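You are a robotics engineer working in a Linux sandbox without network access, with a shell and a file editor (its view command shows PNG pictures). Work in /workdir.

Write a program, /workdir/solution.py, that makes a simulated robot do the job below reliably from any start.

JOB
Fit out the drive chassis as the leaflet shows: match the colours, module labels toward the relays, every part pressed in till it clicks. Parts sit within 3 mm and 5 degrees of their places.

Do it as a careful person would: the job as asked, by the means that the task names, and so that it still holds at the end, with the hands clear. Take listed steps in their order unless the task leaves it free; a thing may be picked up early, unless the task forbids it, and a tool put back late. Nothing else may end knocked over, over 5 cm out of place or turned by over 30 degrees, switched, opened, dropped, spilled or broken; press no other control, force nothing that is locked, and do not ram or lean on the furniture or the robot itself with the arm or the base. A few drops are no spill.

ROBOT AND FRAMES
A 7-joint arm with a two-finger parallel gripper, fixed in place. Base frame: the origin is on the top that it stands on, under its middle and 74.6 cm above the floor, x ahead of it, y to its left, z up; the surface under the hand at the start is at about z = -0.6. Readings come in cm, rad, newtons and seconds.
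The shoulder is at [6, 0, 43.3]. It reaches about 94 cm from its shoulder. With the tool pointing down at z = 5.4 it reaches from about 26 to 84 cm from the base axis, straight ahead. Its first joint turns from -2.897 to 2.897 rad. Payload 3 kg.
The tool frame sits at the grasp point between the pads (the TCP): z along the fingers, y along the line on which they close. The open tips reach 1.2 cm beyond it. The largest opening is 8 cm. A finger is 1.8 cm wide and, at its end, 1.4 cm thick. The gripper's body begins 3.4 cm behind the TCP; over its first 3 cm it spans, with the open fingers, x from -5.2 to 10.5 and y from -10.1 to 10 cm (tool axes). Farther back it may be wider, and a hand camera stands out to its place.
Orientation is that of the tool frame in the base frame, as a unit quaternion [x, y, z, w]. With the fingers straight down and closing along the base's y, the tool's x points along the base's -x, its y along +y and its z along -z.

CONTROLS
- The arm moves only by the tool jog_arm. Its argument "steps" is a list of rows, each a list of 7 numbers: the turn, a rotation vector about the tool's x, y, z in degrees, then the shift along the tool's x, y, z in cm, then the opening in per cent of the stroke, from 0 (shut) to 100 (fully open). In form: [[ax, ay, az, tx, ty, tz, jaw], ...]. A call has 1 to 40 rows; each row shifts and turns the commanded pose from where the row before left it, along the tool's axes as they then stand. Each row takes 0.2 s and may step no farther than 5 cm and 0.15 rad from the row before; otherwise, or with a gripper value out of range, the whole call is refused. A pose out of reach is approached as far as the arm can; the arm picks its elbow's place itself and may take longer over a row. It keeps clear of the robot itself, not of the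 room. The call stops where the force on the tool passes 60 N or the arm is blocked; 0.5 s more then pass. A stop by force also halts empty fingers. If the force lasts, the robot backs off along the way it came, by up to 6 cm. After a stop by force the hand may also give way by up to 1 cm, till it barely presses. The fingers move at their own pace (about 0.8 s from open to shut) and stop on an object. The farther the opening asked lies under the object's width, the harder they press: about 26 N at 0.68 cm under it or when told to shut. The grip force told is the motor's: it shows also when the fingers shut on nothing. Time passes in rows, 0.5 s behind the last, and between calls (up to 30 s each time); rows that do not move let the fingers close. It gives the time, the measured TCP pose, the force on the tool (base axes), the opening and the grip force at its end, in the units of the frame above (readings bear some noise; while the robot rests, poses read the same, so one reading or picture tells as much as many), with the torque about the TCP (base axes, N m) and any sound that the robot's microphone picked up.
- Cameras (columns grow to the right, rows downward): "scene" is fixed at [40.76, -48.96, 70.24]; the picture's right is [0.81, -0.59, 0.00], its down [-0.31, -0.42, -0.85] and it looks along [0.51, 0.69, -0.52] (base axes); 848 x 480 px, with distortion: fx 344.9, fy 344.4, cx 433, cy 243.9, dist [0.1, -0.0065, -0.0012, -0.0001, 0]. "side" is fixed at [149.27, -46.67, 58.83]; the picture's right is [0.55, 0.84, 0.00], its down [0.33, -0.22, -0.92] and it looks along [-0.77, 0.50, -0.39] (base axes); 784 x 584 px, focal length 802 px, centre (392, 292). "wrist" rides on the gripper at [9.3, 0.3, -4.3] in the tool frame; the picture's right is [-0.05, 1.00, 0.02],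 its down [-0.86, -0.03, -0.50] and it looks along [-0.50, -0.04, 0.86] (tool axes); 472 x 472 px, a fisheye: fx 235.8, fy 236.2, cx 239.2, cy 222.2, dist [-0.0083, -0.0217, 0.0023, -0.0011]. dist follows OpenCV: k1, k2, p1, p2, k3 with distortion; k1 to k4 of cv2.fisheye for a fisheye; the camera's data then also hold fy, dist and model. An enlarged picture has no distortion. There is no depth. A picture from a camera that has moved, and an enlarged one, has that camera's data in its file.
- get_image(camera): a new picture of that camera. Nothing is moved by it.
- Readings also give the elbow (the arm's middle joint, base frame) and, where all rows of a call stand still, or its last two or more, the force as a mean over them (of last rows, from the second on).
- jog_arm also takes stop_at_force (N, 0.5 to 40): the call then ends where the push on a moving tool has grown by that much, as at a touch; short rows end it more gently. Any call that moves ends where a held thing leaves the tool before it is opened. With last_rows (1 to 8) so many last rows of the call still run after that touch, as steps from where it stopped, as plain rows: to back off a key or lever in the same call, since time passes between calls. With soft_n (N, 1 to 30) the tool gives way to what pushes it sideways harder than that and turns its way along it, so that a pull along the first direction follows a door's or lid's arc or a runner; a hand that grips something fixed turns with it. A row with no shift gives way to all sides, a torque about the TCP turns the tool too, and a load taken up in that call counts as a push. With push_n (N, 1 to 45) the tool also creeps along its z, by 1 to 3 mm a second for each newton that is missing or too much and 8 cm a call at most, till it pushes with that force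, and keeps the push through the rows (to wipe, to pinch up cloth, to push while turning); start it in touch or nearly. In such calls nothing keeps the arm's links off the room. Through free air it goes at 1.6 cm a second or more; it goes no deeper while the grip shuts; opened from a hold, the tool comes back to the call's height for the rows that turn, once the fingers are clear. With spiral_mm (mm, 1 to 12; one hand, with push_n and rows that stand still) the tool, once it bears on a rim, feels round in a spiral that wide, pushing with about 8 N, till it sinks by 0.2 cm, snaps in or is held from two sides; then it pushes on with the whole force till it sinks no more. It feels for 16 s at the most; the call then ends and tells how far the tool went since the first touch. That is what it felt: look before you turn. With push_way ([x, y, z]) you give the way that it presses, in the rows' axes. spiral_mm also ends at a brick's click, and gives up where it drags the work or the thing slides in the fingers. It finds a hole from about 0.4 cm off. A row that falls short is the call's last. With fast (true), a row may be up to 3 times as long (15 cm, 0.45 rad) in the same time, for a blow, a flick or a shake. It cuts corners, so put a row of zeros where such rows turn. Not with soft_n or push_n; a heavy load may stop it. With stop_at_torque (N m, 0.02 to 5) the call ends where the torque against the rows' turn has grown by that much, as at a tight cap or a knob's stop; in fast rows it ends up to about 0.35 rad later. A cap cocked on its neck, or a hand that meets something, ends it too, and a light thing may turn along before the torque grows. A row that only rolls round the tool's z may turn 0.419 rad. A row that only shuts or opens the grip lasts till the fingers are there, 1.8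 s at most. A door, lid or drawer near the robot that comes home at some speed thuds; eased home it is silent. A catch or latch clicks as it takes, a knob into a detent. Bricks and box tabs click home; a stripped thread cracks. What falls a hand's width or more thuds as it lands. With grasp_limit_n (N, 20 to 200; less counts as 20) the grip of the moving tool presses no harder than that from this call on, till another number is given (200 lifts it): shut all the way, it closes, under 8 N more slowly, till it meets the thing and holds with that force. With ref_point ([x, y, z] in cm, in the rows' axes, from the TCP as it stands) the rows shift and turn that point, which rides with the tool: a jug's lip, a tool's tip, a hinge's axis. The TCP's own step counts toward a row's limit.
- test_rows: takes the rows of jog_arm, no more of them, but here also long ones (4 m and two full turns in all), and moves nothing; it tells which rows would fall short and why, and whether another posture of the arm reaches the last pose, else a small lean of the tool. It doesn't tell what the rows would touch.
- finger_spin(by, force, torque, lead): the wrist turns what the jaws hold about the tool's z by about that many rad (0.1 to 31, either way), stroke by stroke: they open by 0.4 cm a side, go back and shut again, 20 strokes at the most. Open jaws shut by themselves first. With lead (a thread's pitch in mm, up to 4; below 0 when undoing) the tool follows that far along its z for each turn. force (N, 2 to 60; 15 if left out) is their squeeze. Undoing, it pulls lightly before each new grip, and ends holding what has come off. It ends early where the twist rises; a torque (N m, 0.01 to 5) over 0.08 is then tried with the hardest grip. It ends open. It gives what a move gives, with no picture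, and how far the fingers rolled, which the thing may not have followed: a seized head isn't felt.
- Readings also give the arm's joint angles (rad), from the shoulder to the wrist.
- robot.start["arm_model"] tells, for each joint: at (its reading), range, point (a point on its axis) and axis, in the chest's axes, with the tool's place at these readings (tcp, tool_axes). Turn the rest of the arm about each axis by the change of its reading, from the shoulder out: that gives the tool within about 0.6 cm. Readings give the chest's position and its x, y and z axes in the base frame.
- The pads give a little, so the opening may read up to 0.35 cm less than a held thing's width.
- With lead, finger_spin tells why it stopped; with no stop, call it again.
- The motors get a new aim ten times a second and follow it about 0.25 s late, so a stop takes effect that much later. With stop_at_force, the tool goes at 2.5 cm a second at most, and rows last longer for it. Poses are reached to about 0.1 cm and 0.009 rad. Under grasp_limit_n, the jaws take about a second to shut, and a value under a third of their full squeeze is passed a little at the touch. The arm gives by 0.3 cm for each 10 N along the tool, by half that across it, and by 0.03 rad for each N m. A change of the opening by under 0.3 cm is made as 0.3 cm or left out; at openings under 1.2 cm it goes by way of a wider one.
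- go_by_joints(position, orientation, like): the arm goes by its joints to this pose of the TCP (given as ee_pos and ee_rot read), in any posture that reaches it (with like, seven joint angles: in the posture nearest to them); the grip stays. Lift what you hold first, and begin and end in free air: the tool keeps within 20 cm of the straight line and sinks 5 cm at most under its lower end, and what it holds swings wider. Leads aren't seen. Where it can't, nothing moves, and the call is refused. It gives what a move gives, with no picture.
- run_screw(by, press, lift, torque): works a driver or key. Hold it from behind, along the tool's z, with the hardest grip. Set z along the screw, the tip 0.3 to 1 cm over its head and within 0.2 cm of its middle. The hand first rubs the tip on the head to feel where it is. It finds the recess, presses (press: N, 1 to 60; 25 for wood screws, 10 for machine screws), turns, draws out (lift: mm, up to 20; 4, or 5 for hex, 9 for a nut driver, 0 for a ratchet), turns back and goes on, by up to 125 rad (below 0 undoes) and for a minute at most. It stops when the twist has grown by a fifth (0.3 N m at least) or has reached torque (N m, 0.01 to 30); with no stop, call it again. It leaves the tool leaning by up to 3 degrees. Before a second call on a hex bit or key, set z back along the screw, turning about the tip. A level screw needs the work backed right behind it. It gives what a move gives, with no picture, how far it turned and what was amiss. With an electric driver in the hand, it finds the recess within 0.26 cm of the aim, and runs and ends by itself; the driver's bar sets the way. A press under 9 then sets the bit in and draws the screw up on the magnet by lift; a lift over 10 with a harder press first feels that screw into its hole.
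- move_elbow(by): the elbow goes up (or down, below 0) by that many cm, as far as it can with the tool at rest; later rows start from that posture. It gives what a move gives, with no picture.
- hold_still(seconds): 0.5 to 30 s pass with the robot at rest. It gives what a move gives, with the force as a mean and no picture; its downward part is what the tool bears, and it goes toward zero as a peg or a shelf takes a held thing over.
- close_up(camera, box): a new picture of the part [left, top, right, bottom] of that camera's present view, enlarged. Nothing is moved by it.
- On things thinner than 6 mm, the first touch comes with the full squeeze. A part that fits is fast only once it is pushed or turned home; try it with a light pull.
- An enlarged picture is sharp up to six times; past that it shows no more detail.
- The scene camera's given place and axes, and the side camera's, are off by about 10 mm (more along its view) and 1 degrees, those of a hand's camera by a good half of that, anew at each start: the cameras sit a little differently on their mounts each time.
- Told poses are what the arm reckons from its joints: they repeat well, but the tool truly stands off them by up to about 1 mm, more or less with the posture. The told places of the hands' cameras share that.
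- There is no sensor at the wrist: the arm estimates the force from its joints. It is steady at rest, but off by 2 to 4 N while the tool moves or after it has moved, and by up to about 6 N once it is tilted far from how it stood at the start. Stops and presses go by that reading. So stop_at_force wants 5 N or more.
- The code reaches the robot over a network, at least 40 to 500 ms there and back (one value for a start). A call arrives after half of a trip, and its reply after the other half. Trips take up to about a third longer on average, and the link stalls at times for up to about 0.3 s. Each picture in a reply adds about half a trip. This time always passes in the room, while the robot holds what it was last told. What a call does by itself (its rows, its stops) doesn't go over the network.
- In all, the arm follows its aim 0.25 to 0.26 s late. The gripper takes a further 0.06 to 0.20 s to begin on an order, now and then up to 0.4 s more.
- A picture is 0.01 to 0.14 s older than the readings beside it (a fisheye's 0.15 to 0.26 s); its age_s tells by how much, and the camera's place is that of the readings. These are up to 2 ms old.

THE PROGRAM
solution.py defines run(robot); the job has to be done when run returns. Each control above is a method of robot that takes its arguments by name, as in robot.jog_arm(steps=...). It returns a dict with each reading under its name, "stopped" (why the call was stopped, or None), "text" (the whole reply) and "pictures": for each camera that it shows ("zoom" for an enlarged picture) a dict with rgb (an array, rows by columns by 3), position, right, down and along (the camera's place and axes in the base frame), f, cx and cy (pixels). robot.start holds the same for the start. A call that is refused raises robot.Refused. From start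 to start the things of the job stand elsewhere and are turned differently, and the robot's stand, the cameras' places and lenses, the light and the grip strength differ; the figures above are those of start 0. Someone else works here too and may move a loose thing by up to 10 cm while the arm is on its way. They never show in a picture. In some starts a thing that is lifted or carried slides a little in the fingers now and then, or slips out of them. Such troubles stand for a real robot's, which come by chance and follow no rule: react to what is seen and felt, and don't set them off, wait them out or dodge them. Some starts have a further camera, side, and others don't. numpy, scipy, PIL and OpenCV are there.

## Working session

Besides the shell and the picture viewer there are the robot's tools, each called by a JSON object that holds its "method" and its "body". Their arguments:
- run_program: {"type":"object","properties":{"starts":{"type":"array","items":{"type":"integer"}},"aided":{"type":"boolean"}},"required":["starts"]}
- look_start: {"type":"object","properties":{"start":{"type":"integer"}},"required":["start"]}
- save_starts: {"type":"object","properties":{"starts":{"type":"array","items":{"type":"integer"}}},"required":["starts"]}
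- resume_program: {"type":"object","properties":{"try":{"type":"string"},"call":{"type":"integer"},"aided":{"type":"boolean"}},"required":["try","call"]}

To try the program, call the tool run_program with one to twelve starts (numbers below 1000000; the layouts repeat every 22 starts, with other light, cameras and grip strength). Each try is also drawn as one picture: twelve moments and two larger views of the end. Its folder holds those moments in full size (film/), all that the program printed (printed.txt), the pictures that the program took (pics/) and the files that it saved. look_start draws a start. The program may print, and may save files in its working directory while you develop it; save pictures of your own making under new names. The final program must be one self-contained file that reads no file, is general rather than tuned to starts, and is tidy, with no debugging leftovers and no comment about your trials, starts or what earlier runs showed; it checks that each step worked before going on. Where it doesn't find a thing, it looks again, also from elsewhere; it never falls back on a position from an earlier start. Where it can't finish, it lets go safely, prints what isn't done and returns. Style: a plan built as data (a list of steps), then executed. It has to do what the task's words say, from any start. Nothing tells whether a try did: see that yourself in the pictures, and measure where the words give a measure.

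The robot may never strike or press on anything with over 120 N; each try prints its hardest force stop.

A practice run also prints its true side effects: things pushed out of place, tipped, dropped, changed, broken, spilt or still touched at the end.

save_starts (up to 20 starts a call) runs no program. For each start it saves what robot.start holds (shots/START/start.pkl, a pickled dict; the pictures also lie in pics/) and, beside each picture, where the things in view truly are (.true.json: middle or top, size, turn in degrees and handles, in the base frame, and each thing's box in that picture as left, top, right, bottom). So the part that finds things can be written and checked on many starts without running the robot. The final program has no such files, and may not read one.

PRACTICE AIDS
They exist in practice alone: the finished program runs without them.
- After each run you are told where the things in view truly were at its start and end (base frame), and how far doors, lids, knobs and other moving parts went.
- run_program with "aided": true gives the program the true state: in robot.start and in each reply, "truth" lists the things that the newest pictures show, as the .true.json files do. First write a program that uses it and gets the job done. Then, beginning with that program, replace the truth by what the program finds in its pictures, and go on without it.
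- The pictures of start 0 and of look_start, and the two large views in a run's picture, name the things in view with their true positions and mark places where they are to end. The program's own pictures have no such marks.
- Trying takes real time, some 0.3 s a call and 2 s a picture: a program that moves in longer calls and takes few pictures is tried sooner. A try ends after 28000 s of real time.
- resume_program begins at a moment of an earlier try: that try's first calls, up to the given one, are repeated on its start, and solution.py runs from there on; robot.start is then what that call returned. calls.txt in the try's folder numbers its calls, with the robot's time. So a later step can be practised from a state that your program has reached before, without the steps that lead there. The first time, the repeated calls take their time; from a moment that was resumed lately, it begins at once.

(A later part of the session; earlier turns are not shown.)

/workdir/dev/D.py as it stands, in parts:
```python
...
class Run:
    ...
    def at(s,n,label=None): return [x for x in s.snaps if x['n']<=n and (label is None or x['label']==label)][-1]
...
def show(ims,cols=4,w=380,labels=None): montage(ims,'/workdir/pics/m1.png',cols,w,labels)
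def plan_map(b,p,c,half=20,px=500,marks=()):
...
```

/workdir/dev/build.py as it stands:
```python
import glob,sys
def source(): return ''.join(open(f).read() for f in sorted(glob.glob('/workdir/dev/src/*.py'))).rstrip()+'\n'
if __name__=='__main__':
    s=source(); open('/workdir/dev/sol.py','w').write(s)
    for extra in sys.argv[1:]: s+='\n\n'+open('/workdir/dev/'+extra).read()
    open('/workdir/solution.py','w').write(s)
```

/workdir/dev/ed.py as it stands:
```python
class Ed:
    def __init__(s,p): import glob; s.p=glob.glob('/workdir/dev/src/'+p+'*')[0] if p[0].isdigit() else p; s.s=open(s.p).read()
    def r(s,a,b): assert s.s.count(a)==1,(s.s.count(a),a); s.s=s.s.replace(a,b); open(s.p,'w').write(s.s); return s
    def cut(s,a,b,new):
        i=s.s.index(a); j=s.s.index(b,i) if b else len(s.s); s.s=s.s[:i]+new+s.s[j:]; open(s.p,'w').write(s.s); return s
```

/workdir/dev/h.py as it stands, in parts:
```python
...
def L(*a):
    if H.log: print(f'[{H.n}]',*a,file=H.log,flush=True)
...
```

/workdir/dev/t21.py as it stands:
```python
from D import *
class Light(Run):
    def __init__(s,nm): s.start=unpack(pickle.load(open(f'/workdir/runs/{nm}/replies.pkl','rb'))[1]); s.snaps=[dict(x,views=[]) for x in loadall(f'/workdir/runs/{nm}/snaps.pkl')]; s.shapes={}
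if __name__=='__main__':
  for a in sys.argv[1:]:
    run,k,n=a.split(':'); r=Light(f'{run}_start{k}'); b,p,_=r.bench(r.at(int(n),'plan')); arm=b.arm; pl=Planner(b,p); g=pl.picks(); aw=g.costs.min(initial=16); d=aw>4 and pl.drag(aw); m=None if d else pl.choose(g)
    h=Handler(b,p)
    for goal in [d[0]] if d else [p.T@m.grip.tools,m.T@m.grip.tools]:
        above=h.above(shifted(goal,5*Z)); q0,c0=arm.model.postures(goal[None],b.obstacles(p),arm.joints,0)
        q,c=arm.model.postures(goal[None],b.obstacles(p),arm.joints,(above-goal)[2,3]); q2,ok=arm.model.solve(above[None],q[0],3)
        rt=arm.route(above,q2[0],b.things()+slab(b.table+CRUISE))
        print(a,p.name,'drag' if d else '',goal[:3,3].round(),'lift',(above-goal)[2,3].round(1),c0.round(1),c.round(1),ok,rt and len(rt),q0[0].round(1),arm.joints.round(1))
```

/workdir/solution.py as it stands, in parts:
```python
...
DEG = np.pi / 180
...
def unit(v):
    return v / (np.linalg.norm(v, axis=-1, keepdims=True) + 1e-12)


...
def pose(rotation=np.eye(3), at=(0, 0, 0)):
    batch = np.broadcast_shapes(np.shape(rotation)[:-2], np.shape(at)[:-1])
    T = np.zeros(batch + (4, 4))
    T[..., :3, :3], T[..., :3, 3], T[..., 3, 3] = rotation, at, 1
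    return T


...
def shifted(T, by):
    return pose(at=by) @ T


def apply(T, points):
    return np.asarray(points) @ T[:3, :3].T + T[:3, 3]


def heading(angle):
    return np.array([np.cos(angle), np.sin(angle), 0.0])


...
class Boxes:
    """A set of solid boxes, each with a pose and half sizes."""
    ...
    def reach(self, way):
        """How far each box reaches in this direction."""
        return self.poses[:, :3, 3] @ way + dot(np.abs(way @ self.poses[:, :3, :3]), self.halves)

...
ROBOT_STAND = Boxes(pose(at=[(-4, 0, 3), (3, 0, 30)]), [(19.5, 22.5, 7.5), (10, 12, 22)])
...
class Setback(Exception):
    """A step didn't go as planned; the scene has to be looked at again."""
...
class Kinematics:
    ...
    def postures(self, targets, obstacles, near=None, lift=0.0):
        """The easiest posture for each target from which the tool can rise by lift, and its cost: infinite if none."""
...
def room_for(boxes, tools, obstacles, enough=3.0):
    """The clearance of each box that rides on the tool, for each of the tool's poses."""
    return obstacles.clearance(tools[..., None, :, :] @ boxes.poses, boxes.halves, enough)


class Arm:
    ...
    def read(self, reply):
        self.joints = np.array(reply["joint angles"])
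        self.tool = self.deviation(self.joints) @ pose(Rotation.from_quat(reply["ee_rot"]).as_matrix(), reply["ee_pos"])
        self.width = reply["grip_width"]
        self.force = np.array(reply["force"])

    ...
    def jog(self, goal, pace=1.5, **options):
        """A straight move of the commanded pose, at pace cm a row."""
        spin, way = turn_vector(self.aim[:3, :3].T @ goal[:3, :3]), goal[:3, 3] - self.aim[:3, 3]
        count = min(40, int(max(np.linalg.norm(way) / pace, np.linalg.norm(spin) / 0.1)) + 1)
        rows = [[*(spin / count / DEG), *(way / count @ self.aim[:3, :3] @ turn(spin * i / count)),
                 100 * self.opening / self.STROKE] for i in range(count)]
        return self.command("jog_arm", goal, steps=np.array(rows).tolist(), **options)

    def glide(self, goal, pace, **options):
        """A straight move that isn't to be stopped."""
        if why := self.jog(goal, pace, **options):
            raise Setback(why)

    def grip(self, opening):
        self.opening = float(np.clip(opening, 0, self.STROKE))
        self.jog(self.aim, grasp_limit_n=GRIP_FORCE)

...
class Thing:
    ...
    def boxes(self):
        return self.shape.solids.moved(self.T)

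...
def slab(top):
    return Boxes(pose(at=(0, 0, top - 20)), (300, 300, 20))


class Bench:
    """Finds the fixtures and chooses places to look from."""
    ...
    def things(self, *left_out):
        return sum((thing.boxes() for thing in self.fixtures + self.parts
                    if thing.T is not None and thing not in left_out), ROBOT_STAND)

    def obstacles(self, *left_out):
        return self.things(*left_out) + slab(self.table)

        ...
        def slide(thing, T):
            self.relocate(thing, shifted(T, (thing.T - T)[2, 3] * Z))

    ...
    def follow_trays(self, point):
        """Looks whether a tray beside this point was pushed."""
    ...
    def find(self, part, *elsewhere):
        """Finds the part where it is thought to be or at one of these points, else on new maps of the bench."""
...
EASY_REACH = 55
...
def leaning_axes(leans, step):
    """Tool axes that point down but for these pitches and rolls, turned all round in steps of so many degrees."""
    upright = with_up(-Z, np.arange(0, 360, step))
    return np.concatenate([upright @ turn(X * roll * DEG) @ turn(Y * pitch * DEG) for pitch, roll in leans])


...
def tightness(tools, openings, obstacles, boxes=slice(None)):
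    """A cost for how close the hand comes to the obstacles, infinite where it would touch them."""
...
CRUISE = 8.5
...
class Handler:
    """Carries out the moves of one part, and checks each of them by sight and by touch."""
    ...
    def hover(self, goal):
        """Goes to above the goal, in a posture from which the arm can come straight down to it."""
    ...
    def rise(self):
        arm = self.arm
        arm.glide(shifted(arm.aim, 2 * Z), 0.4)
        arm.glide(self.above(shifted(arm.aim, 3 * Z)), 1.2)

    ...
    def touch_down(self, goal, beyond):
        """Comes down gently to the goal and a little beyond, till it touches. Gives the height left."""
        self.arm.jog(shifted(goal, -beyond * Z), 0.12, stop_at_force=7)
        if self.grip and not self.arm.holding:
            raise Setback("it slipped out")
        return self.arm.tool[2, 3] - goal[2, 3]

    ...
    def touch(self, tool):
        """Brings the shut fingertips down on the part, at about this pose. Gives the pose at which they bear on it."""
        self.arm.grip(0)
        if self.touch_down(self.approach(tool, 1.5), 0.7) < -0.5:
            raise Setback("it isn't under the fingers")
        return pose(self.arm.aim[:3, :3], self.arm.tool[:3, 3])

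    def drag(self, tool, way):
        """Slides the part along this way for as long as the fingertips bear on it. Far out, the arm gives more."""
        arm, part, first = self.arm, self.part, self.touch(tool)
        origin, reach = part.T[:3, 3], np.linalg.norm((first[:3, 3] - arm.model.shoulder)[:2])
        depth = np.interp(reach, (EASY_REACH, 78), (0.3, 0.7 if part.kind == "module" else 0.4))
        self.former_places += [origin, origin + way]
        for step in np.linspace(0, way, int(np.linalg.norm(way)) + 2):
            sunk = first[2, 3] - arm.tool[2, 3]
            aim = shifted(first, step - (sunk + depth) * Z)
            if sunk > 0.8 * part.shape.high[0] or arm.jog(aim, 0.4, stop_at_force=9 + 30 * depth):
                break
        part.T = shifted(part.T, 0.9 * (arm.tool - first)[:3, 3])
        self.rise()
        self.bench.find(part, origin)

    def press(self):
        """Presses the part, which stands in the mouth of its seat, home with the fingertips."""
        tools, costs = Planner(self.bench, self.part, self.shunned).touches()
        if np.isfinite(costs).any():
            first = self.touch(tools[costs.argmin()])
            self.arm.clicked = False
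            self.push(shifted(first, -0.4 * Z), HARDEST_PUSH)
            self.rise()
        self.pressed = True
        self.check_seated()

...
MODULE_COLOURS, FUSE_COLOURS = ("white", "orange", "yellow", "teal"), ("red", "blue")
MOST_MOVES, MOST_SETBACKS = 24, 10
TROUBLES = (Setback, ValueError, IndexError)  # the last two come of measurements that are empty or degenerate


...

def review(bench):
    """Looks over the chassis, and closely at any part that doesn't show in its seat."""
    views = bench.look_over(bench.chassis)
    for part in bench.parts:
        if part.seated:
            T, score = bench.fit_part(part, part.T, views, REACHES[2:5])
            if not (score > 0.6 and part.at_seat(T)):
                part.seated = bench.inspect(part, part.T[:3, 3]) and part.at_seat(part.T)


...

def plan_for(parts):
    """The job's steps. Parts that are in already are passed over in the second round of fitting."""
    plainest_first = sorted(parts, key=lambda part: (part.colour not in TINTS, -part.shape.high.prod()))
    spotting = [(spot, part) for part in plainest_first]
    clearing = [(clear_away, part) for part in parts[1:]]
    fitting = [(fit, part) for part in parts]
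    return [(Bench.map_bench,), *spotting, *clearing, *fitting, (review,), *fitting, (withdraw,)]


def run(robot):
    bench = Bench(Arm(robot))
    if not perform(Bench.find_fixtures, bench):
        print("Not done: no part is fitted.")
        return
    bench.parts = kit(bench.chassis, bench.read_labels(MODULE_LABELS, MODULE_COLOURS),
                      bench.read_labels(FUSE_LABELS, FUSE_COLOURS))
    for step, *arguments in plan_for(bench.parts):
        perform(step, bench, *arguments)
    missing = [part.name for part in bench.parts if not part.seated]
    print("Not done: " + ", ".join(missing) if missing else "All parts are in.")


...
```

```bash
cd /workdir/dev && export OMP_NUM_THREADS=1 OPENBLAS_NUM_THREADS=1; python3 a19.py 020 023 024 | awk '{printf "%s | ", $0; if (NR%2==0) print ""}'; echo; cat a23.py; df -h /workdir | tail -1; du -sh /workdir/runs
```

```text
020:167 399 modu y-37/+52 jog t2+0.5 z6 len0 off0 r56 | 020:167 435 modu y+45/-45 jog t15+1.2 z12 len0 off4 r53 | 
020:167 554 modu y-30/+60 jog t2+1.6 z11 len0 off1 r56 | 020:167 585 modu y+52/-37 jog t2+1.6 z10 len0 off0 r56 | 
020:167 739 plug y+0/+0 go_ t6+2.1 z13 len15 off1 r59 | 020:167 793 plug x+0/+0 go_ t4+2.2 z13 len40 off2 r52 | 
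020:167 1025 K2 x+0/+0 go_ t4+2.4 z14 len48 off2 r56 | 020:169 202 modu x+17/+0 go_ t4+2.5 z16 len41 off2 r60 | 
020:169 783 K1 x+1/+0 jog t2+1.6 z12 len0 off8 r50 | 020:171 542 plug y+0/+0 go_ t5+2.2 z12 len18 off18 r70 | 
020:171 1119 fuse y+55/-30 jog t2+2.5 z12 len0 off0 r57 | 020:173 755 plug x+0/+0 go_ t4+1.1 z12 len7 off0 r37 | 
020:173 1090 K3 y-30/+60 go_ t12+1.2 z14 len1 off16 r39 | 020:173 1183 K3 x+46/-45 go_ t38+10.2 z25 len4 offnan rnan | 
020:174 319 modu y+30/-60 jog t11+3.1 z11 len0 off6 r56 | 020:174 477 plug y-16/-15 go_ t4+1.8 z13 len38 off3 r67 | 
020:175 518 plug z+29/+30 go_ t5+3.0 z14 len32 off13 r89 | 020:175 1216 batt y+6/+7 jog t8+1.3 z11 len0 off0 r64 | 
023:182 204 modu x+0/+0 go_ t4+1.8 z13 len16 off1 r50 | 023:182 608 plug y+0/+0 jog t9+2.8 z8 len0 off5 r62 | 
023:185 517 plug y-7/-7 go_ t6+2.8 z12 len29 off10 r54 | 023:185 683 plug x+1/+0 go_ t4+1.4 z13 len16 off4 r61 | 
023:185 1164 fuse x+0/+0 jog t12+2.3 z10 len0 off0 r62 | 023:186 198 modu y-30/+60 jog t2+1.6 z10 len0 off1 r51 | 
023:186 720 plug y-30/+60 go_ t4+1.8 z14 len1 off4 r61 | 023:186 1136 K2 x+1/+0 go_ t6+2.7 z14 len12 off9 r53 | 
023:187 442 plug y-30/+60 go_ t10+1.5 z14 len2 off6 r51 | 023:187 925 K2 x+0/+0 go_ t4+1.6 z14 len12 off0 r58 | 
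023:187 1014 K3 y+1/+0 jog t2+1.1 z7 len0 off1 r70 | 023:187 1947 batt z+1/+0 jog t2+2.3 z11 len0 off2 r57 | 
023:188 585 modu y+7/+7 go_ t4+2.3 z12 len11 off0 r46 | 023:188 834 plug x+0/+0 go_ t4+1.8 z13 len13 off0 r55 | 
023:188 1274 K3 x+0/+0 jog t7+3.0 z9 len0 off2 r58 | 023:188 1326 K3 x-37/+52 go_ t7+1.7 z16 len1 off8 r58 | 
023:189 287 modu x+0/+0 go_ t4+1.6 z13 len17 off2 r48 | 023:189 346 modu x+0/+0 jog t2+1.6 z11 len0 off4 r56 | 
023:189 495 modu y-30/+60 jog t2+2.0 z10 len0 off2 r58 | 023:189 1365 plug y-1/+0 go_ t8+2.3 z11 len34 off1 r57 | 
023:189 2838 fuse x+0/+0 go_ t4+2.3 z14 len8 off1 r63 | 023:189 2869 fuse y-38/+44 go_ t6+1.5 z13 len1 off7 r62 | 
023:202 296 modu y-29/+60 go_ t8+2.0 z15 len3 off13 r52 | 023:202 537 modu x+0/+0 go_ t4+1.8 z14 len15 off3 r57 | 
023:202 575 modu x+37/-52 jog t14+3.4 z9 len0 off7 r63 | 024:192 268 modu y+37/-52 go_ t9+2.0 z17 len8 off7 r54 | 
024:192 1157 fuse y-4/-4 jog t20+1.9 z4 len0 off0 r58 | 024:196 270 modu y+37/-52 go_ t8+1.4 z14 len1 off10 r73 | 
024:196 479 modu x+0/+0 go_ t4+2.4 z16 len41 off6 r58 | 024:196 800 plug y+7/+7 jog t13+4.3 z6 len0 off0 r58 | 
024:196 863 plug x+0/+0 go_ t4+1.8 z13 len5 off0 r58 | 024:198 456 modu y-30/+60 go_ t11+1.5 z14 len1 offnan rnan | 
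024:198 951 modu x+0/+0 jog t2+1.7 z11 len0 off6 r48 | 024:198 1023 modu x+45/-45 go_ t4+1.5 z15 len0 off6 r47 | 
024:198 1886 fuse y+48/-37 jog t18+1.0 z5 len0 off1 r70 | 024:200 940 K2 y-38/+52 jog t0+1.9 z6 len0 off0 r58 | 
024:200 984 K2 y-38/+52 jog t14+2.6 z8 len0 off1 r58 | 024:206 873 K2 x+0/+0 jog t0+2.5 z5 len0 off23 r55 | 
024:206 997 K2 x+0/+0 jog t13+2.3 z11 len0 off0 r59 | 024:206 1322 batt y-30/+60 jog t0+2.1 z3 len0 off1 r57 | 
024:206 1347 batt z+49/-37 jog t0+1.4 z3 len0 off2 r57 | 024:206 1401 batt y+0/+0 go_ t4+0.7 z15 len0 off2 r54 | 
024:210 864 K1 y-30/+60 jog t38+1.9 z6 len0 off1 r56 | 024:210 978 K2 y+45/-45 jog t0+2.3 z6 len0 off0 r59 | 
024:213 399 modu x+0/+0 jog t2+2.0 z15 len0 off0 r55 | 024:213 705 plug x+0/+0 jog t2+2.3 z13 len0 off0 r57 | 
024:213 934 K3 y+45/-45 jog t0+2.2 z4 len0 off1 r41 | 024:213 1383 batt x+0/+0 jog t12+3.3 z11 len0 off0 r42 | 

import re,sys,glob,numpy as np
for r in sorted(sum((glob.glob(f'/workdir/runs/{p}_start*') for p in sys.argv[1:]),[])):
    first={}; last={}; when={}
    for l in open(r+'/log.txt'):
        m=re.match(r'\[(\d+)\] +truth (.*?chassis.*?) \((.*?)\) (\S+) (\S+)',l)
        if not m: continue
        p=np.r_[np.array(m[3].split(','),float)[:2],float(m[4])]; first.setdefault(m[2],p); last[m[2]]=p
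        if np.linalg.norm((p-first[m[2]])*(1,1,.4))>.8: when.setdefault(m[2],m[1])
    for k in when:
        d=last[k]-first[k]; print(r[-12:],'L%d'%(int(r[-3:])%22),k,when[k],np.hypot(*d[:2]).round(1),d[2])
/dev/vda        252G   20G   62G  24% /
17G	/workdir/runs
```

View /workdir/start0/pics/000_side.png

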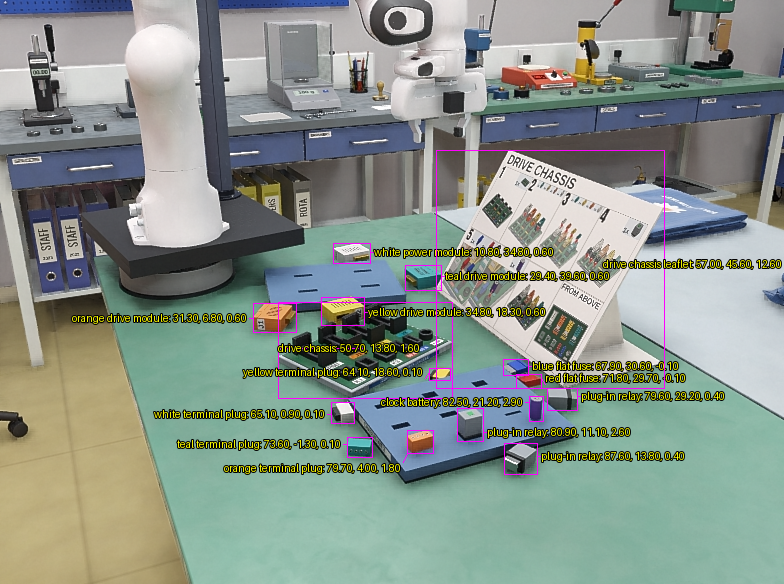

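```bash
cd /workdir/dev && export OMP_NUM_THREADS=1 OPENBLAS_NUM_THREADS=1; cat > e1.py <<'EOF'
from ed import Ed
e=Ed('85')
e.r('CRUISE = 8.5\n','CRUISE, CARRY = 8.5, 3.0\n')
e.r('''    def above(self, tool):
''','''    def ground(self):
        """What the hand keeps above. It carries a part low, so that it can't fall far, but wide of all other parts."""
        bench = self.bench
        if not self.grip or any(part.T is None for part in bench.parts):
            return slab(bench.table + CRUISE)
        ground = slab(bench.table + CARRY)
        for other in bench.parts:
            if other is not self.part:
                berth = other.shape.high[1] + (2 if other.seated else 10)
                top = min(other.boxes().reach(Z).max(), bench.table + CRUISE)
                ground += Boxes(pose(at=(*other.T[:2, 3], top - 5)), (berth, berth, 5))
        return ground

    def above(self, tool):
''')
e.r('[len(ROBOT_STAND.poses):] + slab(bench.table + CRUISE)','[len(ROBOT_STAND.poses):] + self.ground()')
e.r('bench.things(self.part if self.grip else None) + slab(bench.table + CRUISE)','bench.things(self.part if self.grip else None) + self.ground()')
e.r('goal = shifted(arm.aim, (EASY_REACH + 7) * unit(out) - out)','goal = self.above(shifted(arm.aim, (EASY_REACH + 7) * unit(out) - out))')
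e.r('bench.things(self.part) + slab(bench.table + CRUISE - 2)','bench.things(self.part) + self.ground()')
Ed('40').r('((2, 0), (6, 0), (11, 0),','((1, 0), (3, 0), (6, 0), (11, 0),')
EOF
python3 e1.py; python3 a23.py 018 022 024; python3 build.py h.py; grep -c . /workdir/solution.py; grep -E "DRAG|SETBACK|truth .*tray|refit module tray" /workdir/runs/024_start217/log.txt | cut -c1-170 | head -50
```

```text
022_start180 L4 chassis module board 205 0.8 1.0
024_start206 L8 drive chassis 873 0.1 -3.0
024_start217 L19 chassis module board 301 5.3 -12.0
2078
[202] DRAG relay K3 5.4 None
[225] DRAG white module 16.0 None
[225] DRAG white module 16.0 None
[225] DRAG white module inf ('[79.02 41.64  8.12] up[-0.64  0.   -0.77]', array([-4.5 , -7.79,  0.  ]))
[256]   refit module tray 0.98 d[-0.02 -0.    0.03] r[-0.   0.   0.1]
[262] DRAG white module 16.0 None
[262] DRAG white module 16.0 ('[79.33 40.67  5.03] up[ 0.33 -0.21 -0.92]', array([-8.86, -1.56,  0.  ]))
[289] DRAG white module 16.0 ('[79.33 40.67  5.03] up[ 0.33 -0.21 -0.92]', array([-8.86, -1.56,  0.  ]))
[320] SETBACK the module tray isn't where it was
[370] DRAG white module 5.4 None
[493] SETBACK it doesn't lie where it did
[507]   refit module tray 0.93 d[-0.03  0.01 -0.01] r[-0.   0.  -0.1]
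[583] SETBACK it doesn't lie where it did
[593]   refit module tray 0.9 d[ 0. -0.  0.] r[0. 0. 0.]
[997] SETBACK a move was refused: it found no way there; nothing moved
[999] SETBACK a move was refused: it found no way there; nothing moved
[1001] SETBACK a move was refused: it found no way there; nothing moved
[1001] SETBACK the arm can't get there
[1004] SETBACK a move was refused: it found no way there; nothing moved
[1005] SETBACK a move was refused: it found no way there; nothing moved
[1006] SETBACK a move was refused: it found no way there; nothing moved
[1006] SETBACK the arm can't get there
[1100] DRAG relay K2 7.2 ('[47.65 -4.08  2.96] up[ 0.  0. -1.]', array([-1.56, -8.86,  0.  ]))
[1205] SETBACK forced
[1216] DRAG relay K2 16.0 None
[1216] DRAG relay K2 inf None
[1368] SETBACK it didn't come down where it should
[1418] SETBACK it didn't come down where it should
[1598] SETBACK it doesn't lie where it did
[1785] SETBACK forced
[1796] DRAG battery 6.5 None
[1869] SETBACK it has slid too far in the fingers
[1967] SETBACK it has moved
```

```bash
cd /workdir/dev && W=130 ./lg 024_start217 225 322 'sight|hol ' | head -70; for r in 018_start151 020_start173 023_start195; do echo $r; grep -E "DRAG white|refit module tray|PLAN white module" /workdir/runs/$r/log.txt | cut -c1-150; ls /workdir/runs/$r; done
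```

```text
[225] . jog 7 [30.07 47.38 10.99] F [ 0. -1. 0.] w 5.31 0 
[225] DRAG white module 16.0 None
[225] PLAN white module NONE 454
[225] DRAG white module 16.0 None
[225] DRAG white module inf ('[79.02 41.64 8.12] up[-0.64 0. -0.77]', array([-4.5 , -7.79, 0. ]))
[226] . jog 1 [30.08 47.41 11.01] F [ 1. -1. 0.] w 0.0 6 
[227] . go_ 0 [30.12 47.36 15.16] F [ 0. -1. 0.] w 0.0 5 
[228] . go_ 0 [57.79 49.53 13.78] F [-0. -1. 0.] w 0.0 5 
[229] . go_ 0 [79.02 41.69 13.15] F [-1. -2. 1.] w 0.0 6 
[232] . jog 7 12 [78.95 41.62 9.93] F [-0. -1. -0.] w 0.0 5 
[234] . jog 1 [78.94 41.62 9.68] F [ 0. -1. -0.] w 0.0 5 
[235] truth white power module (80.3, 43.0, 3.2) -119.0 15
[235] . jog 19 7 [79.04 41.68 8.15] F [ 0. -2. -0.] w 0.0 6 stopped in row 19: touch
[236] truth white power module (80.3, 43.1, 3.2) -118.0 16
[236] . jog 2 30.0 [79.1 41.76 8.14] F [-2. -4. 11.] w 0.0 6 
[237] truth white power module (80.2, 42.7, 3.4) -121.0 18
[237] . jog 3 30.0 [78.74 41.03 8.16] F [ 3. -3. 10.] w 0.0 5 
[238] truth white power module (80.1, 42.3, 3.4) -125.0 27
[238] . jog 3 30.0 [78.33 40. 7.97] F [ 3. -4. 9.] w 0.0 6 
[239] truth white power module (79.8, 41.8, 3.4) -129.0 37
[239] . jog 3 30.0 [77.84 39.14 7.66] F [ 0. -5. 8.] w 0.0 5 
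[240] truth white power module (80.2, 41.2, 2.0) 150.0 87
[240] . jog 3 30.0 [77.17 38.55 6.92] F [-1. -1. 0.] w 0.0 5 
[241] . jog 5 [77.18 38.56 8.98] F [ 0. -1. 0.] w 0.0 5 
[242] . jog 3 [77.22 38.51 12.46] F [ 0. -2. 0.] w 0.0 6 
[243] . go_ 0 [73.7 41.89 14.43] F [ 0. -2. 1.] w 0.0 6 
[244] . go_ 0 [67.32 46.26 16.36] F [ 1. -1. 0.] w 0.0 6 
[245] . go_ 0 [58.21 51.35 19.28] F [0. 0. 0.] w 0.0 5 
[248] . go_ 0 [62.88 48.01 17.44] F [-0. -1. 1.] w 0.0 5 
[249] . go_ 0 [67.23 44.19 15.72] F [-0. -0. 0.] w 0.0 5 
[252] . go_ 0 [67.64 44.63 15.73] F [ 0. -1. 0.] w 0.0 5 
[253] . go_ 0 [67.92 45.16 15.74] F [ 0. -1. 0.] w 0.0 6 
[254] . go_ 0 [68.13 45.6 15.62] F [-1. -2. 0.] w 0.0 5 
[256] refit module tray 0.98 d[-0.02 -0. 0.03] r[-0. 0. 0.1]
[257] . go_ 0 [69.35 42.55 16.84] F [ 1. -1. -0.] w 0.0 6 
[260] . go_ 0 [75.14 32.62 13.09] F [-0. -0. 0.] w 0.0 6 
[262] INSPECT white module [78.57 40.13 2.13] 0.92 [80.23 41.07 1.95] up[-0.95 -0.31 0.05]
[262] DRAG white module 16.0 None
[262] PLAN white module NONE 506
[262] DRAG white module 16.0 ('[79.33 40.67 5.03] up[ 0.33 -0.21 -0.92]', array([-8.86, -1.56, 0. ]))
[262] PLAN orange module y-14/-15 o1.6 w6.21>stand:7 tcp[0.36 0. 1.09] to[39. 41.5 2.67] 512
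[263] . jog 1 [75.13 32.62 13.17] F [-1. -0. -0.] w 7.78 0 
[264] . go_ 0 [73.13 38.61 14.06] F [-0. 0. 0.] w 7.78 0 
[265] . go_ 0 [70.77 43.81 15.15] F [-0. -0. -1.] w 7.78 0 
[266] . go_ 0 [70.75 43.8 11.33] F [-0. -2. -0.] w 7.78 0 
[269] . jog 6 12 [70.77 43.83 8.65] F [0. 0. 0.] w 7.78 0 
[271] . jog 1 [70.79 43.85 8.37] F [0. 0. 0.] w 7.78 0 
[272] . jog 15 8 [70.75 43.81 4.82] F [ 0. -1. -1.] w 7.78 0 
[273] truth orange drive module (70.9, 44.2, 3.8) -120.0 0
[273] . jog 1 [70.77 43.84 4.81] F [ 1. -1. -1.] w 6.19 25 
[274] truth orange drive module (70.8, 44.1, 5.7) -120.0 0
[274] . jog 6 [70.73 43.81 6.78] F [-0. -0. -1.] w 6.19 26 
[275] truth orange drive module (70.8, 44.1, 12.7) -120.0 0
[275] . jog 6 [70.65 43.78 13.74] F [-0. -1. -1.] w 6.19 26 
[276] truth orange drive module (57.5, 35.0, 12.8) -120.0 0
[276] . go_ 0 [57.36 34.78 13.9 ] F [-0. -1. -1.] w 6.19 26 
[277] truth orange drive module (48.3, 39.7, 13.3) -45.0 8
[277] . go_ 0 [48.46 39.6 14.33] F [-0. 0. -1.] w 6.19 26 
[278] truth orange drive module (39.0, 41.5, 14.8) 30.0 0
[278] . go_ 0 [39.28 41.68 15.87] F [ 0. -0. -0.] w 6.19 26 
[279] truth orange drive module (39.0, 41.5, 12.7) 30.0 0
[279] . go_ 0 [39.28 41.68 13.71] F [ 0. -1. -0.] w 6.19 26 
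[280] truth orange drive module (38.9, 41.5, 12.6) 30.0 0
[281] measure 0.94 d[ 0.04 0.01 -0. ] r[-0.1 -0.1 -0.1] [39.01 41.49 12.63] up[-0. -0. 1.]
[282] truth orange drive module (38.9, 41.5, 5.0) 30.0 0
[282] . jog 16 15 [39.25 41.65 6.06] F [-0. 0. -1.] w 6.19 25 
[283] measure 0.93 d[-0.01 -0. -0.02] r[-0.1 -0.1 -0.1] [39. 41.45 5.03] up[-0.01 -0. 1. ]
[284] truth orange drive module (38.9, 41.5, 4.4) 30.0 0
[284] . jog 4 [39.24 41.69 5.46] F [ 0. 0. -0.] w 6.19 25 
[285] truth orange drive module (38.9, 41.5, 4.1) 30.0 0
018_start151
[216] DRAG white module 16.0 None
[216] PLAN white module NONE 371
[216] DRAG white module 16.0 None
[216] DRAG white module inf ('[78.84 43.08  8.16] up[-0.64  0.   -0.77]', array([-4.5 , -7.79,  0.  ]))
[245] DRAG white module 16.0 None
[245] PLAN white module NONE 408
[245] DRAG white module 16.0 ('[78.06 40.93  5.28] up[-0.34  0.   -0.94]', array([-8.86,  1.56,  0.  ]))
[269] DRAG white module 16.0 ('[78.06 40.93  5.28] up[-0.34  0.   -0.94]', array([-8.86,  1.56,  0.  ]))
[353] DRAG white module 16.0 ('[77.05 39.39  5.48] up[ 0.34  0.   -0.94]', array([-8.86,  1.56,  0.  ]))
[373] DRAG white module 16.0 ('[77.03 39.43  5.5 ] up[ 0.34  0.   -0.94]', array([-8.86,  1.56,  0.  ]))
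[397] DRAG white module 16.0 ('[76.97 39.3   5.53] up[ 0.34  0.   -0.94]', array([-8.86,  1.56,  0.  ]))
[424] DRAG white module 7.5 ('[76.92 39.23  5.47] up[ 0.34  0.   -0.94]', array([-8.86,  1.56,  0.  ]))
[448] DRAG white module 8.1 ('[77.05 38.92  5.37] up[ 0.34  0.   -0.94]', array([-9.87,  3.59,  0.  ]))
[522] DRAG white module 16.0 ('[77.18 38.8   5.33] up[ 0.34  0.   -0.94]', array([-9.87,  3.59,  0.  ]))
[596] DRAG white module 16.0 ('[77.32 37.71  5.18] up[ 0.34  0.   -0.94]', array([-9.87,  3.59,  0.  ]))
[672] DRAG white module 16.0 ('[76.83 37.71  5.21] up[ 0.34  0.   -0.94]', array([-9.87,  3.59,  0.  ]))
[748] DRAG white module 7.8 ('[75.64 37.77  5.64] up[ 0.34  0.   -0.94]', array([-7.05,  2.57,  0.  ]))
[822] DRAG white module 6.7 ('[75.64 37.65  5.63] up[ 0.34  0.   -0.94]', array([-7.79,  4.5 ,  0.  ]))
[896] DRAG white module 6.9 ('[75.77 37.45  5.5 ] up[ 0.34  0.   -0.94]', array([-9.09,  5.25,  0.  ]))
[970] DRAG white module 16.0 ('[75.51 36.02  5.34] up[ 0.34  0.   -0.94]', array([-8.04,  6.75,  0.  ]))
[996] DRAG white module 7.8 ('[76.06 36.29  5.21] up[ 0.34  0.   -0.94]', array([-9.09,  5.25,  0.  ]))
[1016] DRAG white module 6.9 ('[76.54 37.33  5.3 ] up[ 0.34  0.   -0.94]', array([-9.09,  5.25,  0.  ]))
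[1091] DRAG white module 7.2 None
[1091] PLAN white module z+24/+45 o1.6 w6.02>lie:20 tcp[-0.78 -0.21 -0.  ] to[ 46.5  -30.5    0.96] 1252
[1117] PLAN white module y+45/-45 o1.6 w6.21>stand:7 tcp[-0.78  0.    1.81] to[ 46.5 -30.5   2.7] 1297
[1146] PLAN white module x+0/+0 o1.6 w2.52>seat:1 tcp[0.  0.8 0.3] to[60.16 35.17  4.35] 1338
calls.txt
film
film.png
log.txt
pics
printed.txt
replies.pkl
snaps.pkl
solution.py
020_start173
[235] DRAG white module 16.0 None
[235] PLAN white module NONE 358
[235] DRAG white module 16.0 None
[235] DRAG white module inf ('[79.1  42.86  8.03] up[-0.64  0.   -0.77]', array([-4.5 , -7.79,  0.  ]))
[266] DRAG white module 16.0 None
[266] PLAN white module NONE 392
[266] DRAG white module 16.0 ('[78.36 40.21  5.12] up[-0.34  0.   -0.94]', array([-10.34,   1.82,   0.  ]))
[290] DRAG white module 16.0 ('[78.36 40.21  5.12] up[-0.34  0.   -0.94]', array([-10.34,   1.82,   0.  ]))
[320] PLAN white module y-29/+60 o1.6 w6.20>stand:8 tcp[-0.54  0.    1.74] to[ 46.5  -30.5    2.71] 458
[346] PLAN white module x+0/+0 o1.6 w2.52>seat:1 tcp[0.  0.8 0.3] to[60.14 35.15  4.35] 491
calls.txt
film
film.png
log.txt
pics
printed.txt
replies.pkl
snaps.pkl
solution.py
023_start195
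[225] DRAG white module 16.0 None
[225] PLAN white module NONE 380
[225] DRAG white module 16.0 None
[225] DRAG white module inf ('[78.8  43.05  8.22] up[-0.64  0.   -0.77]', array([-4.5 , -7.79,  0.  ]))
[259]   refit module tray 0.98 d[-0.01 -0.02  0.03] r[ 0. -0. -0.]
[265] DRAG white module 16.0 None
[265] PLAN white module NONE 418
[265] DRAG white module 16.0 ('[78.59 40.77  5.15] up[-0.34  0.   -0.94]', array([-9.,  0.,  0.]))
[291] DRAG white module 16.0 ('[78.59 40.77  5.15] up[-0.34  0.   -0.94]', array([-11.82,   2.08,   0.  ]))
[327]   refit module tray 0.95 d[-0.05  0.   -0.  ] r[ 0.  -0.  -0.1]
[333] PLAN white module y-30/+60 o1.6 w6.20>stand:9 tcp[-1.67  0.    2.54] to[ 46.5  -30.5    2.73] 502
[360] PLAN white module x+0/+0 o1.6 w2.52>seat:1 tcp[0.  0.8 0.3] to[60.14 35.19  4.38] 542
calls.txt
film
film.png
log.txt
pics
printed.txt
replies.pkl
snaps.pkl
solution.py
```

```bash
cd /workdir/dev && export OMP_NUM_THREADS=1 OPENBLAS_NUM_THREADS=1; W=130 ./lg 024_start217 296 312 'sight|hol ' | head -50; cat > t40.py <<'EOF'
from t21 import *
ims=[]
for nm,ns in (('024_start217',(225,289,370)),('023_start195',(225,291,333))):
    r=Light(nm)
    for n in ns:
        b,p,_=r.bench(r.at(n,'plan')); p=b.parts[0]
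        ims.append(plan_map(b,p,np.array([70,42]),24,420))
show(ims,3,420)
EOF
python3 t40.py
```

```text
[297] . jog 2 [79.28 40.73 6.6 ] F [ 0. -1. 0.] w 0.0 26 
[298] truth white power module (80.3, 41.2, 1.9) 150.0 87
[298] . jog 19 7 [79.39 40.81 5.25] F [ 2. -2. 1.] w 0.0 25 stopped in row 17: touch
[299] truth white power module (80.4, 41.3, 1.9) 147.0 88
[299] . jog 2 30.0 [79.47 40.85 5.2 ] F [ 1. -4. 9.] w 0.0 24 
[300] truth white power module (79.8, 41.1, 2.0) 140.0 90
[300] truth teal drive module (60.3, 50.2, 3.8) -120.0 0
[300] truth chassis module board (67.5, 50.7, 0.7) -120.0 0
[300] . jog 3 30.0 [78.85 40.61 5.25] F [ 8. -3. 10.] w 0.0 25 
[301] truth white power module (78.8, 41.1, 2.1) 141.0 90
[301] truth teal drive module (59.7, 50.6, 3.8) -121.0 0
[301] truth chassis module board (66.9, 51.0, 0.7) -121.0 0
[301] . jog 3 30.0 [77.87 40.58 5.27] F [ 7. -2. 9.] w 0.0 24 
[302] truth white power module (77.9, 41.0, 2.1) 141.0 90
[302] truth teal drive module (59.1, 50.8, 3.8) -122.0 0
[302] truth chassis module board (66.3, 51.1, 0.7) -122.0 0
[302] . jog 3 30.0 [76.99 40.45 5.28] F [ 5. -2. 9.] w 0.0 25 
[303] truth white power module (77.1, 40.9, 2.1) 141.0 90
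[303] truth yellow drive module (48.0, 52.8, 1.0) -22.0 90
[303] truth teal drive module (58.5, 51.1, 3.8) -124.0 0
[303] truth chassis module board (65.8, 51.1, 0.7) -124.0 0
[303] . jog 3 30.0 [76.13 40.27 5.26] F [ 6. -1. 9.] w 0.0 25 
[304] truth white power module (76.2, 40.7, 2.1) 141.0 90
[304] truth yellow drive module (47.4, 53.2, 1.0) -23.0 90
[304] truth teal drive module (58.0, 51.3, 3.8) -125.0 0
[304] truth chassis module board (65.2, 51.2, 0.7) -125.0 0
[304] . jog 3 30.0 [75.25 40.08 5.28] F [ 6. -2. 9.] w 0.0 25 
[305] truth white power module (75.3, 40.6, 2.1) 142.0 90
[305] truth yellow drive module (46.9, 53.6, 1.0) -23.0 90
[305] truth teal drive module (57.5, 51.5, 3.8) -126.0 0
[305] truth chassis module board (64.7, 51.2, 0.7) -126.0 0
[305] . jog 3 30.0 [74.36 39.96 5.28] F [ 6. -3. 10.] w 0.0 25 
[306] truth white power module (74.4, 40.5, 2.1) 142.0 90
[306] truth yellow drive module (46.3, 54.0, 1.0) -23.0 90
[306] truth teal drive module (56.9, 51.8, 3.8) -128.0 0
[306] truth chassis module board (64.1, 51.3, 0.7) -128.0 0
[306] . jog 3 30.0 [73.44 39.84 5.29] F [ 6. -2. 10.] w 0.0 25 
[307] truth white power module (73.6, 40.3, 2.1) 141.0 90
[307] truth yellow drive module (45.8, 54.4, 1.0) -23.0 90
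[307] truth teal drive module (56.4, 52.0, 3.8) -129.0 0
[307] truth chassis module board (63.6, 51.4, 0.7) -129.0 0
[307] . jog 3 30.0 [72.62 39.66 5.3 ] F [ 6. -3. 10.] w 0.0 25 
[308] truth white power module (72.7, 40.1, 2.1) 140.0 90
[308] truth yellow drive module (45.2, 54.9, 1.0) -23.0 90
[308] truth teal drive module (55.8, 52.2, 3.8) -131.0 0
[308] truth chassis module board (63.0, 51.5, 0.7) -130.0 0
[308] . jog 3 30.0 [71.7 39.54 5.3 ] F [ 6. -2. 11.] w 0.0 25 
[309] truth white power module (71.8, 40.0, 2.1) 138.0 91
[309] truth yellow drive module (44.8, 55.2, 1.0) -22.0 90
[309] truth teal drive module (55.4, 52.4, 3.8) -132.0 0
```

View /workdir/pics/m1.png

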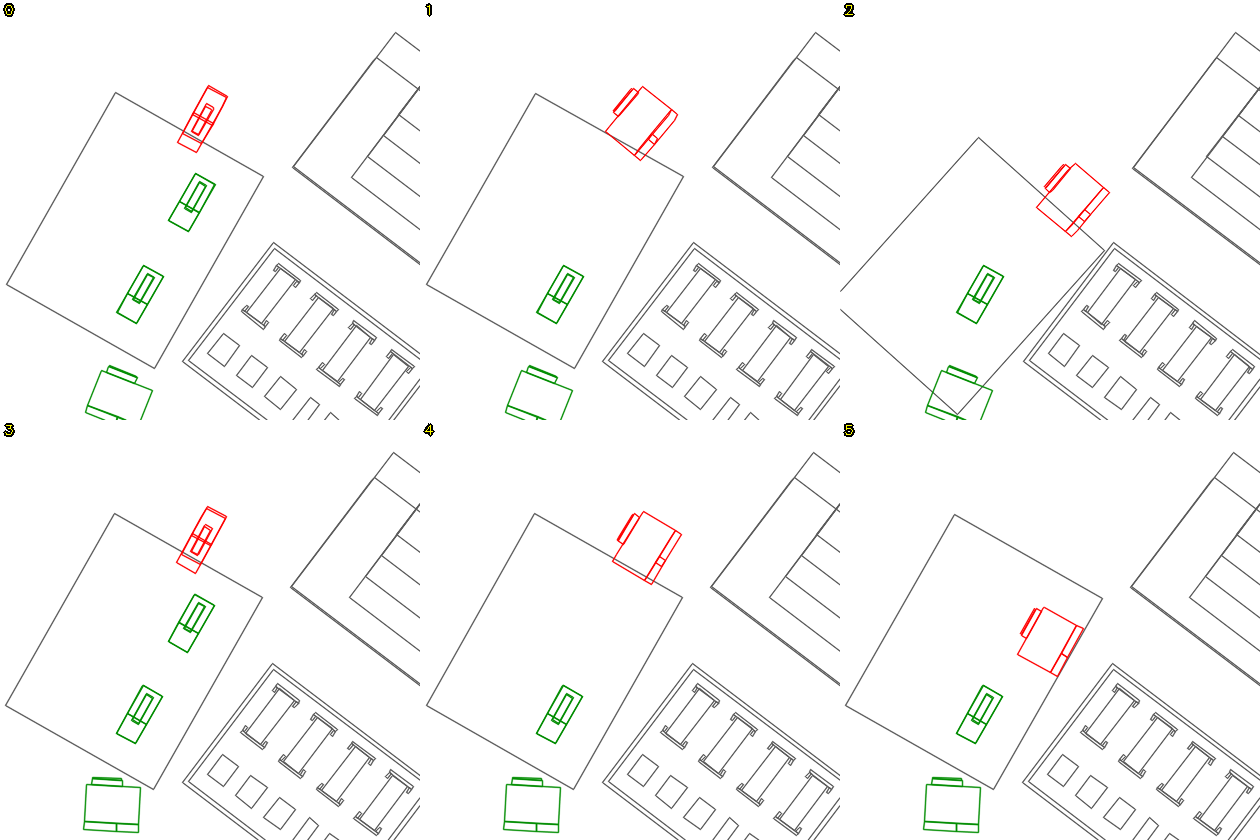

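```bash
cd /workdir/dev && export OMP_NUM_THREADS=1 OPENBLAS_NUM_THREADS=1; cat > e2.py <<'EOF'
from ed import Ed
e=Ed('85')
e.cut('    def drag(self, tool, way):','    def press(self):','''    def slide(self, way, depth):
        """Takes the thing under the fingertips along this way, aiming so deep into it, for as long as they bear on it."""
        arm, first = self.arm, pose(self.arm.aim[:3, :3], self.arm.tool[:3, 3])
        for step in np.linspace(0, way, int(np.linalg.norm(way)) + 2):
            sunk = first[2, 3] - arm.tool[2, 3]
            aim = shifted(first, step - (sunk + depth) * Z)
            if sunk > 0.8 * self.part.shape.high.min() or arm.jog(aim, 0.4, stop_at_force=9 + 30 * depth):
                break
        self.part.T = shifted(self.part.T, 0.9 * (arm.tool - first)[:3, 3])
        self.rise()

    def drag(self, tool, way):
        """Slides the part along this way and finds it again. Far out, the arm gives more."""
        part, origin = self.part, self.part.T[:3, 3]
        reach = np.linalg.norm((self.touch(tool)[:3, 3] - self.arm.model.shoulder)[:2])
        self.former_places += [origin, origin + way]
        self.slide(way, np.interp(reach, (EASY_REACH, 78), (0.3, 0.7 if part.kind == "module" else 0.4)))
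        self.bench.find(part, origin)

    def drag_tray(self, place):
        """Slides a tray toward this place, as far as the way is free, and finds it again."""
        arm, bench, tray = self.arm, self.bench, self.part
        steps = np.linspace(0, (place - tray.T[:3, 3]) * (1, 1, 0), 21)
        room = room_for(tray.shape.solids, shifted(tray.T, steps), bench.things(tray, *bench.parts)).min(1)
        way = steps[np.minimum.accumulate(room) > min(0, room[0]) - 0.1][-1]
        tools = pose(leaning_axes([(0, 0)], 15), apply(tray.T, (0, 2.5, tray.shape.high[2] + 1.2)))
        costs = sum(tightness(at, np.zeros(len(at)), bench.things(tray))
                    + arm.model.postures(at, bench.obstacles(), lift=10)[1] for at in (tools, shifted(tools, way)))
        if np.isinf(costs.min()):
            raise Setback(f"the {tray.name} is out of reach")
        goal = tools[costs.argmin()]
        arm.grip(0)
        self.hover(goal)
        arm.glide(shifted(goal, 1.5 * Z), 0.5, stop_at_force=12)
        self.touch_down(goal, 0.7)
        self.slide(way, 0.5)
        bench.follow_trays(tray.T[:3, 3])

''')
e=Ed('90')
e.r('''def review(bench):''','''def put_back(bench, tray, place):
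    """Returns a tray to its place, if a dragged part has taken it along."""
    if np.linalg.norm(tray.T[:3, 3] - place) > TRAY_LEEWAY:
        Handler(bench, tray).drag_tray(place)
    if np.linalg.norm(tray.T[:3, 3] - place) > TRAY_LEEWAY:
        raise Setback(f"the {tray.name} isn't back in its place")


def review(bench):''')
e.r('MOST_MOVES, MOST_SETBACKS = 24, 10\n','MOST_MOVES, MOST_SETBACKS = 24, 10\nTRAY_LEEWAY = 3.0\n')
e.r('def plan_for(parts):','def plan_for(parts, trays):')
e.r('''    return [(Bench.map_bench,), *spotting, *clearing, *fitting, (review,), *fitting, (withdraw,)]''',
'''    tidying = [(put_back, tray, tray.T[:3, 3]) for tray in trays]
    return [(Bench.map_bench,), *spotting, *clearing, *fitting, (review,), *fitting, *tidying, (withdraw,)]''')
e.r('plan_for(bench.parts)','plan_for(bench.parts, bench.trays)')
EOF
python3 e2.py
cat > f3.py <<'EOF'
_put_back=put_back
def put_back(bench,tray,place):
    if not getattr(tray,'forced',0):
        tray.forced=1
        ways=np.array([4.5*heading(a*DEG) for a in range(0,360,30)])
        room=room_for(tray.shape.solids,shifted(tray.T,ways),bench.things(tray,*bench.parts),10.0).min(1)
        reach=np.linalg.norm((tray.T[:3,3]+ways-bench.arm.model.shoulder)[:,:2],axis=1)
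        way=ways[(np.minimum(room,2)-.1*abs(reach-55)).argmax()]
        L('FORCED TRAY',tray.name,way)
        Handler(bench,tray).drag_tray(tray.T[:3,3]+way); L('TRAY OFF',tray.T[:3,3]-place)
    _put_back(bench,tray,place); L('TRAY BACK',tray.T[:3,3]-place)
EOF
python3 build.py h.py f3.py; python3 -c "import ast;ast.parse(open('/workdir/solution.py').read())"; cat build.py S.py
```

```text
import glob,sys
def source(): return ''.join(open(f).read() for f in sorted(glob.glob('/workdir/dev/src/*.py'))).rstrip()+'\n'
if __name__=='__main__':
    s=source(); open('/workdir/dev/sol.py','w').write(s)
    for extra in sys.argv[1:]: s+='\n\n'+open('/workdir/dev/'+extra).read()
    open('/workdir/solution.py','w').write(s)
import build
open('/workdir/dev/sol.py','w').write(build.source())
from sol import *
import sol, pickle, time, glob, sys
from mont import montage
np.set_printoptions(precision=3,suppress=True,linewidth=200)
def draw(view,items,screens=Boxes(),up=1,col=(255,0,255)):
    im=cv2.resize(view.rgb[...,::-1].copy(),None,fx=up,fy=up,interpolation=cv2.INTER_CUBIC)
    for shape,T in items:
        m=match_edges(shape,T,view,screens,0.05)
        for u in (view.project(apply(T,m.points))+.5)*up-.5: cv2.circle(im,(int(u[0]*16),int(u[1]*16)),14,col,-1,cv2.LINE_AA,4)
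    return im

def load_views(recs):
    vs=[]
    for d in recs:
        v=View.__new__(View); v.__dict__.update(d)
        if v.rgb.ndim<3: v.rgb=cv2.imdecode(v.rgb,1)
        h=hand_boxes(d['width']).moved(d['tool']); v.hand=Boxes(h.poses[:7],h.halves[:7]).grown(0.1); vs.append(v)
    return vs

RUNS={int(r.split('start')[1]):r for r in sorted(glob.glob('/workdir/runs/*')) if glob.glob(r+'/data.pkl')}
def data(k): return pickle.load(open(RUNS[k]+'/data.pkl','rb'))
def true_table(d): return np.median([t['foot_top_z'][0] for t in d['truth'] if 'chassis' in t['name']])
def true_scale(d): return np.mean([t['size'][0]/24 for t in d['truth'] if t['name']=='drive chassis'])
class FakeArm: mount_error=np.eye(4)
def bench(k):
    d=data(k); b=Bench(FakeArm()); b.overview=load_views(d['survey']); b.cs=load_views(d.get('chassis',[]))
    b.close=[(x,load_views(v)) for x,v in d['parts']]; b.truth=d['truth']
    Ts,s,D=pickle.load(open(RUNS[k]+'/fix.pkl','rb')); b.resize(s/b.scale); b.set_mount(D,b.overview+b.cs+[v for _,vs in b.close for v in vs])
    for t,T in zip(b.fixtures,Ts): t.T=T
    return b
def kind_colour(n):
    k=[k for k in ('relay','module','plug','fuse','battery') if k in n][0]
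    return k,{'relay':'grey','battery':'purple'}.get(k,n.split()[0])
def make_parts(b):
    sh={k:part_shape(b.scale,k) for k in ('module','plug','relay','fuse','battery')}; C=('white','orange','yellow','teal')
    L=[('module',c) for c in C]+[('plug',c) for c in C]+[('relay','grey')]*3+[('fuse','red'),('fuse','blue'),('battery','purple')]
    b.parts=[Thing(f'{c} {k}',k,c,sh[k]) for k,c in L]
def sym_gap(kind,A,B):
    if kind=='battery': return np.linalg.norm(A[:3,3]-B[:3,3]),np.degrees(np.arccos(min(1,A[:3,2]@B[:3,2])))
    return min([gap(A,B)]+([gap(A@pose(turn(Z*np.pi)),B)] if kind!='module' else []),key=lambda g:g[1])
import truth
def planning_bench(k):
    b=bench(k); b.arm.model=Kinematics(truth.start(k%22)); b.learn_palette(); b.parts=kit(b.chassis,MODULE_COLOURS,FUSE_COLOURS)
    b.search=lambda *p:None; b.find_parts()
    for p,T in zip(b.parts,pickle.load(open(RUNS[k]+'/parts.pkl','rb'))): p.T=T
    return b
def say(p,m):
    if m is None: return 'NONE'
    t=p.T@m.grip.tools; u=m.T@m.grip.tools; ax=abs(m.grip.tools[:3,1]); sg=lambda t:'%+d'%(np.degrees(np.arccos(-t[2,2]))*np.sign(t[2,0]))
    return f"{'xyz'[ax.argmax()]}{sg(t)}/{sg(u)}{'' if m.grip.openings-m.grip.widths>1.2 else '!' if m.grip.openings-m.grip.widths>.7 else '!!'}>{'seat' if m.holder is p.holder else 'slot' if m.holder else 'stand' if m.T[2,2]>.9 else 'lie'}:{m.cost:.0f}"
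```

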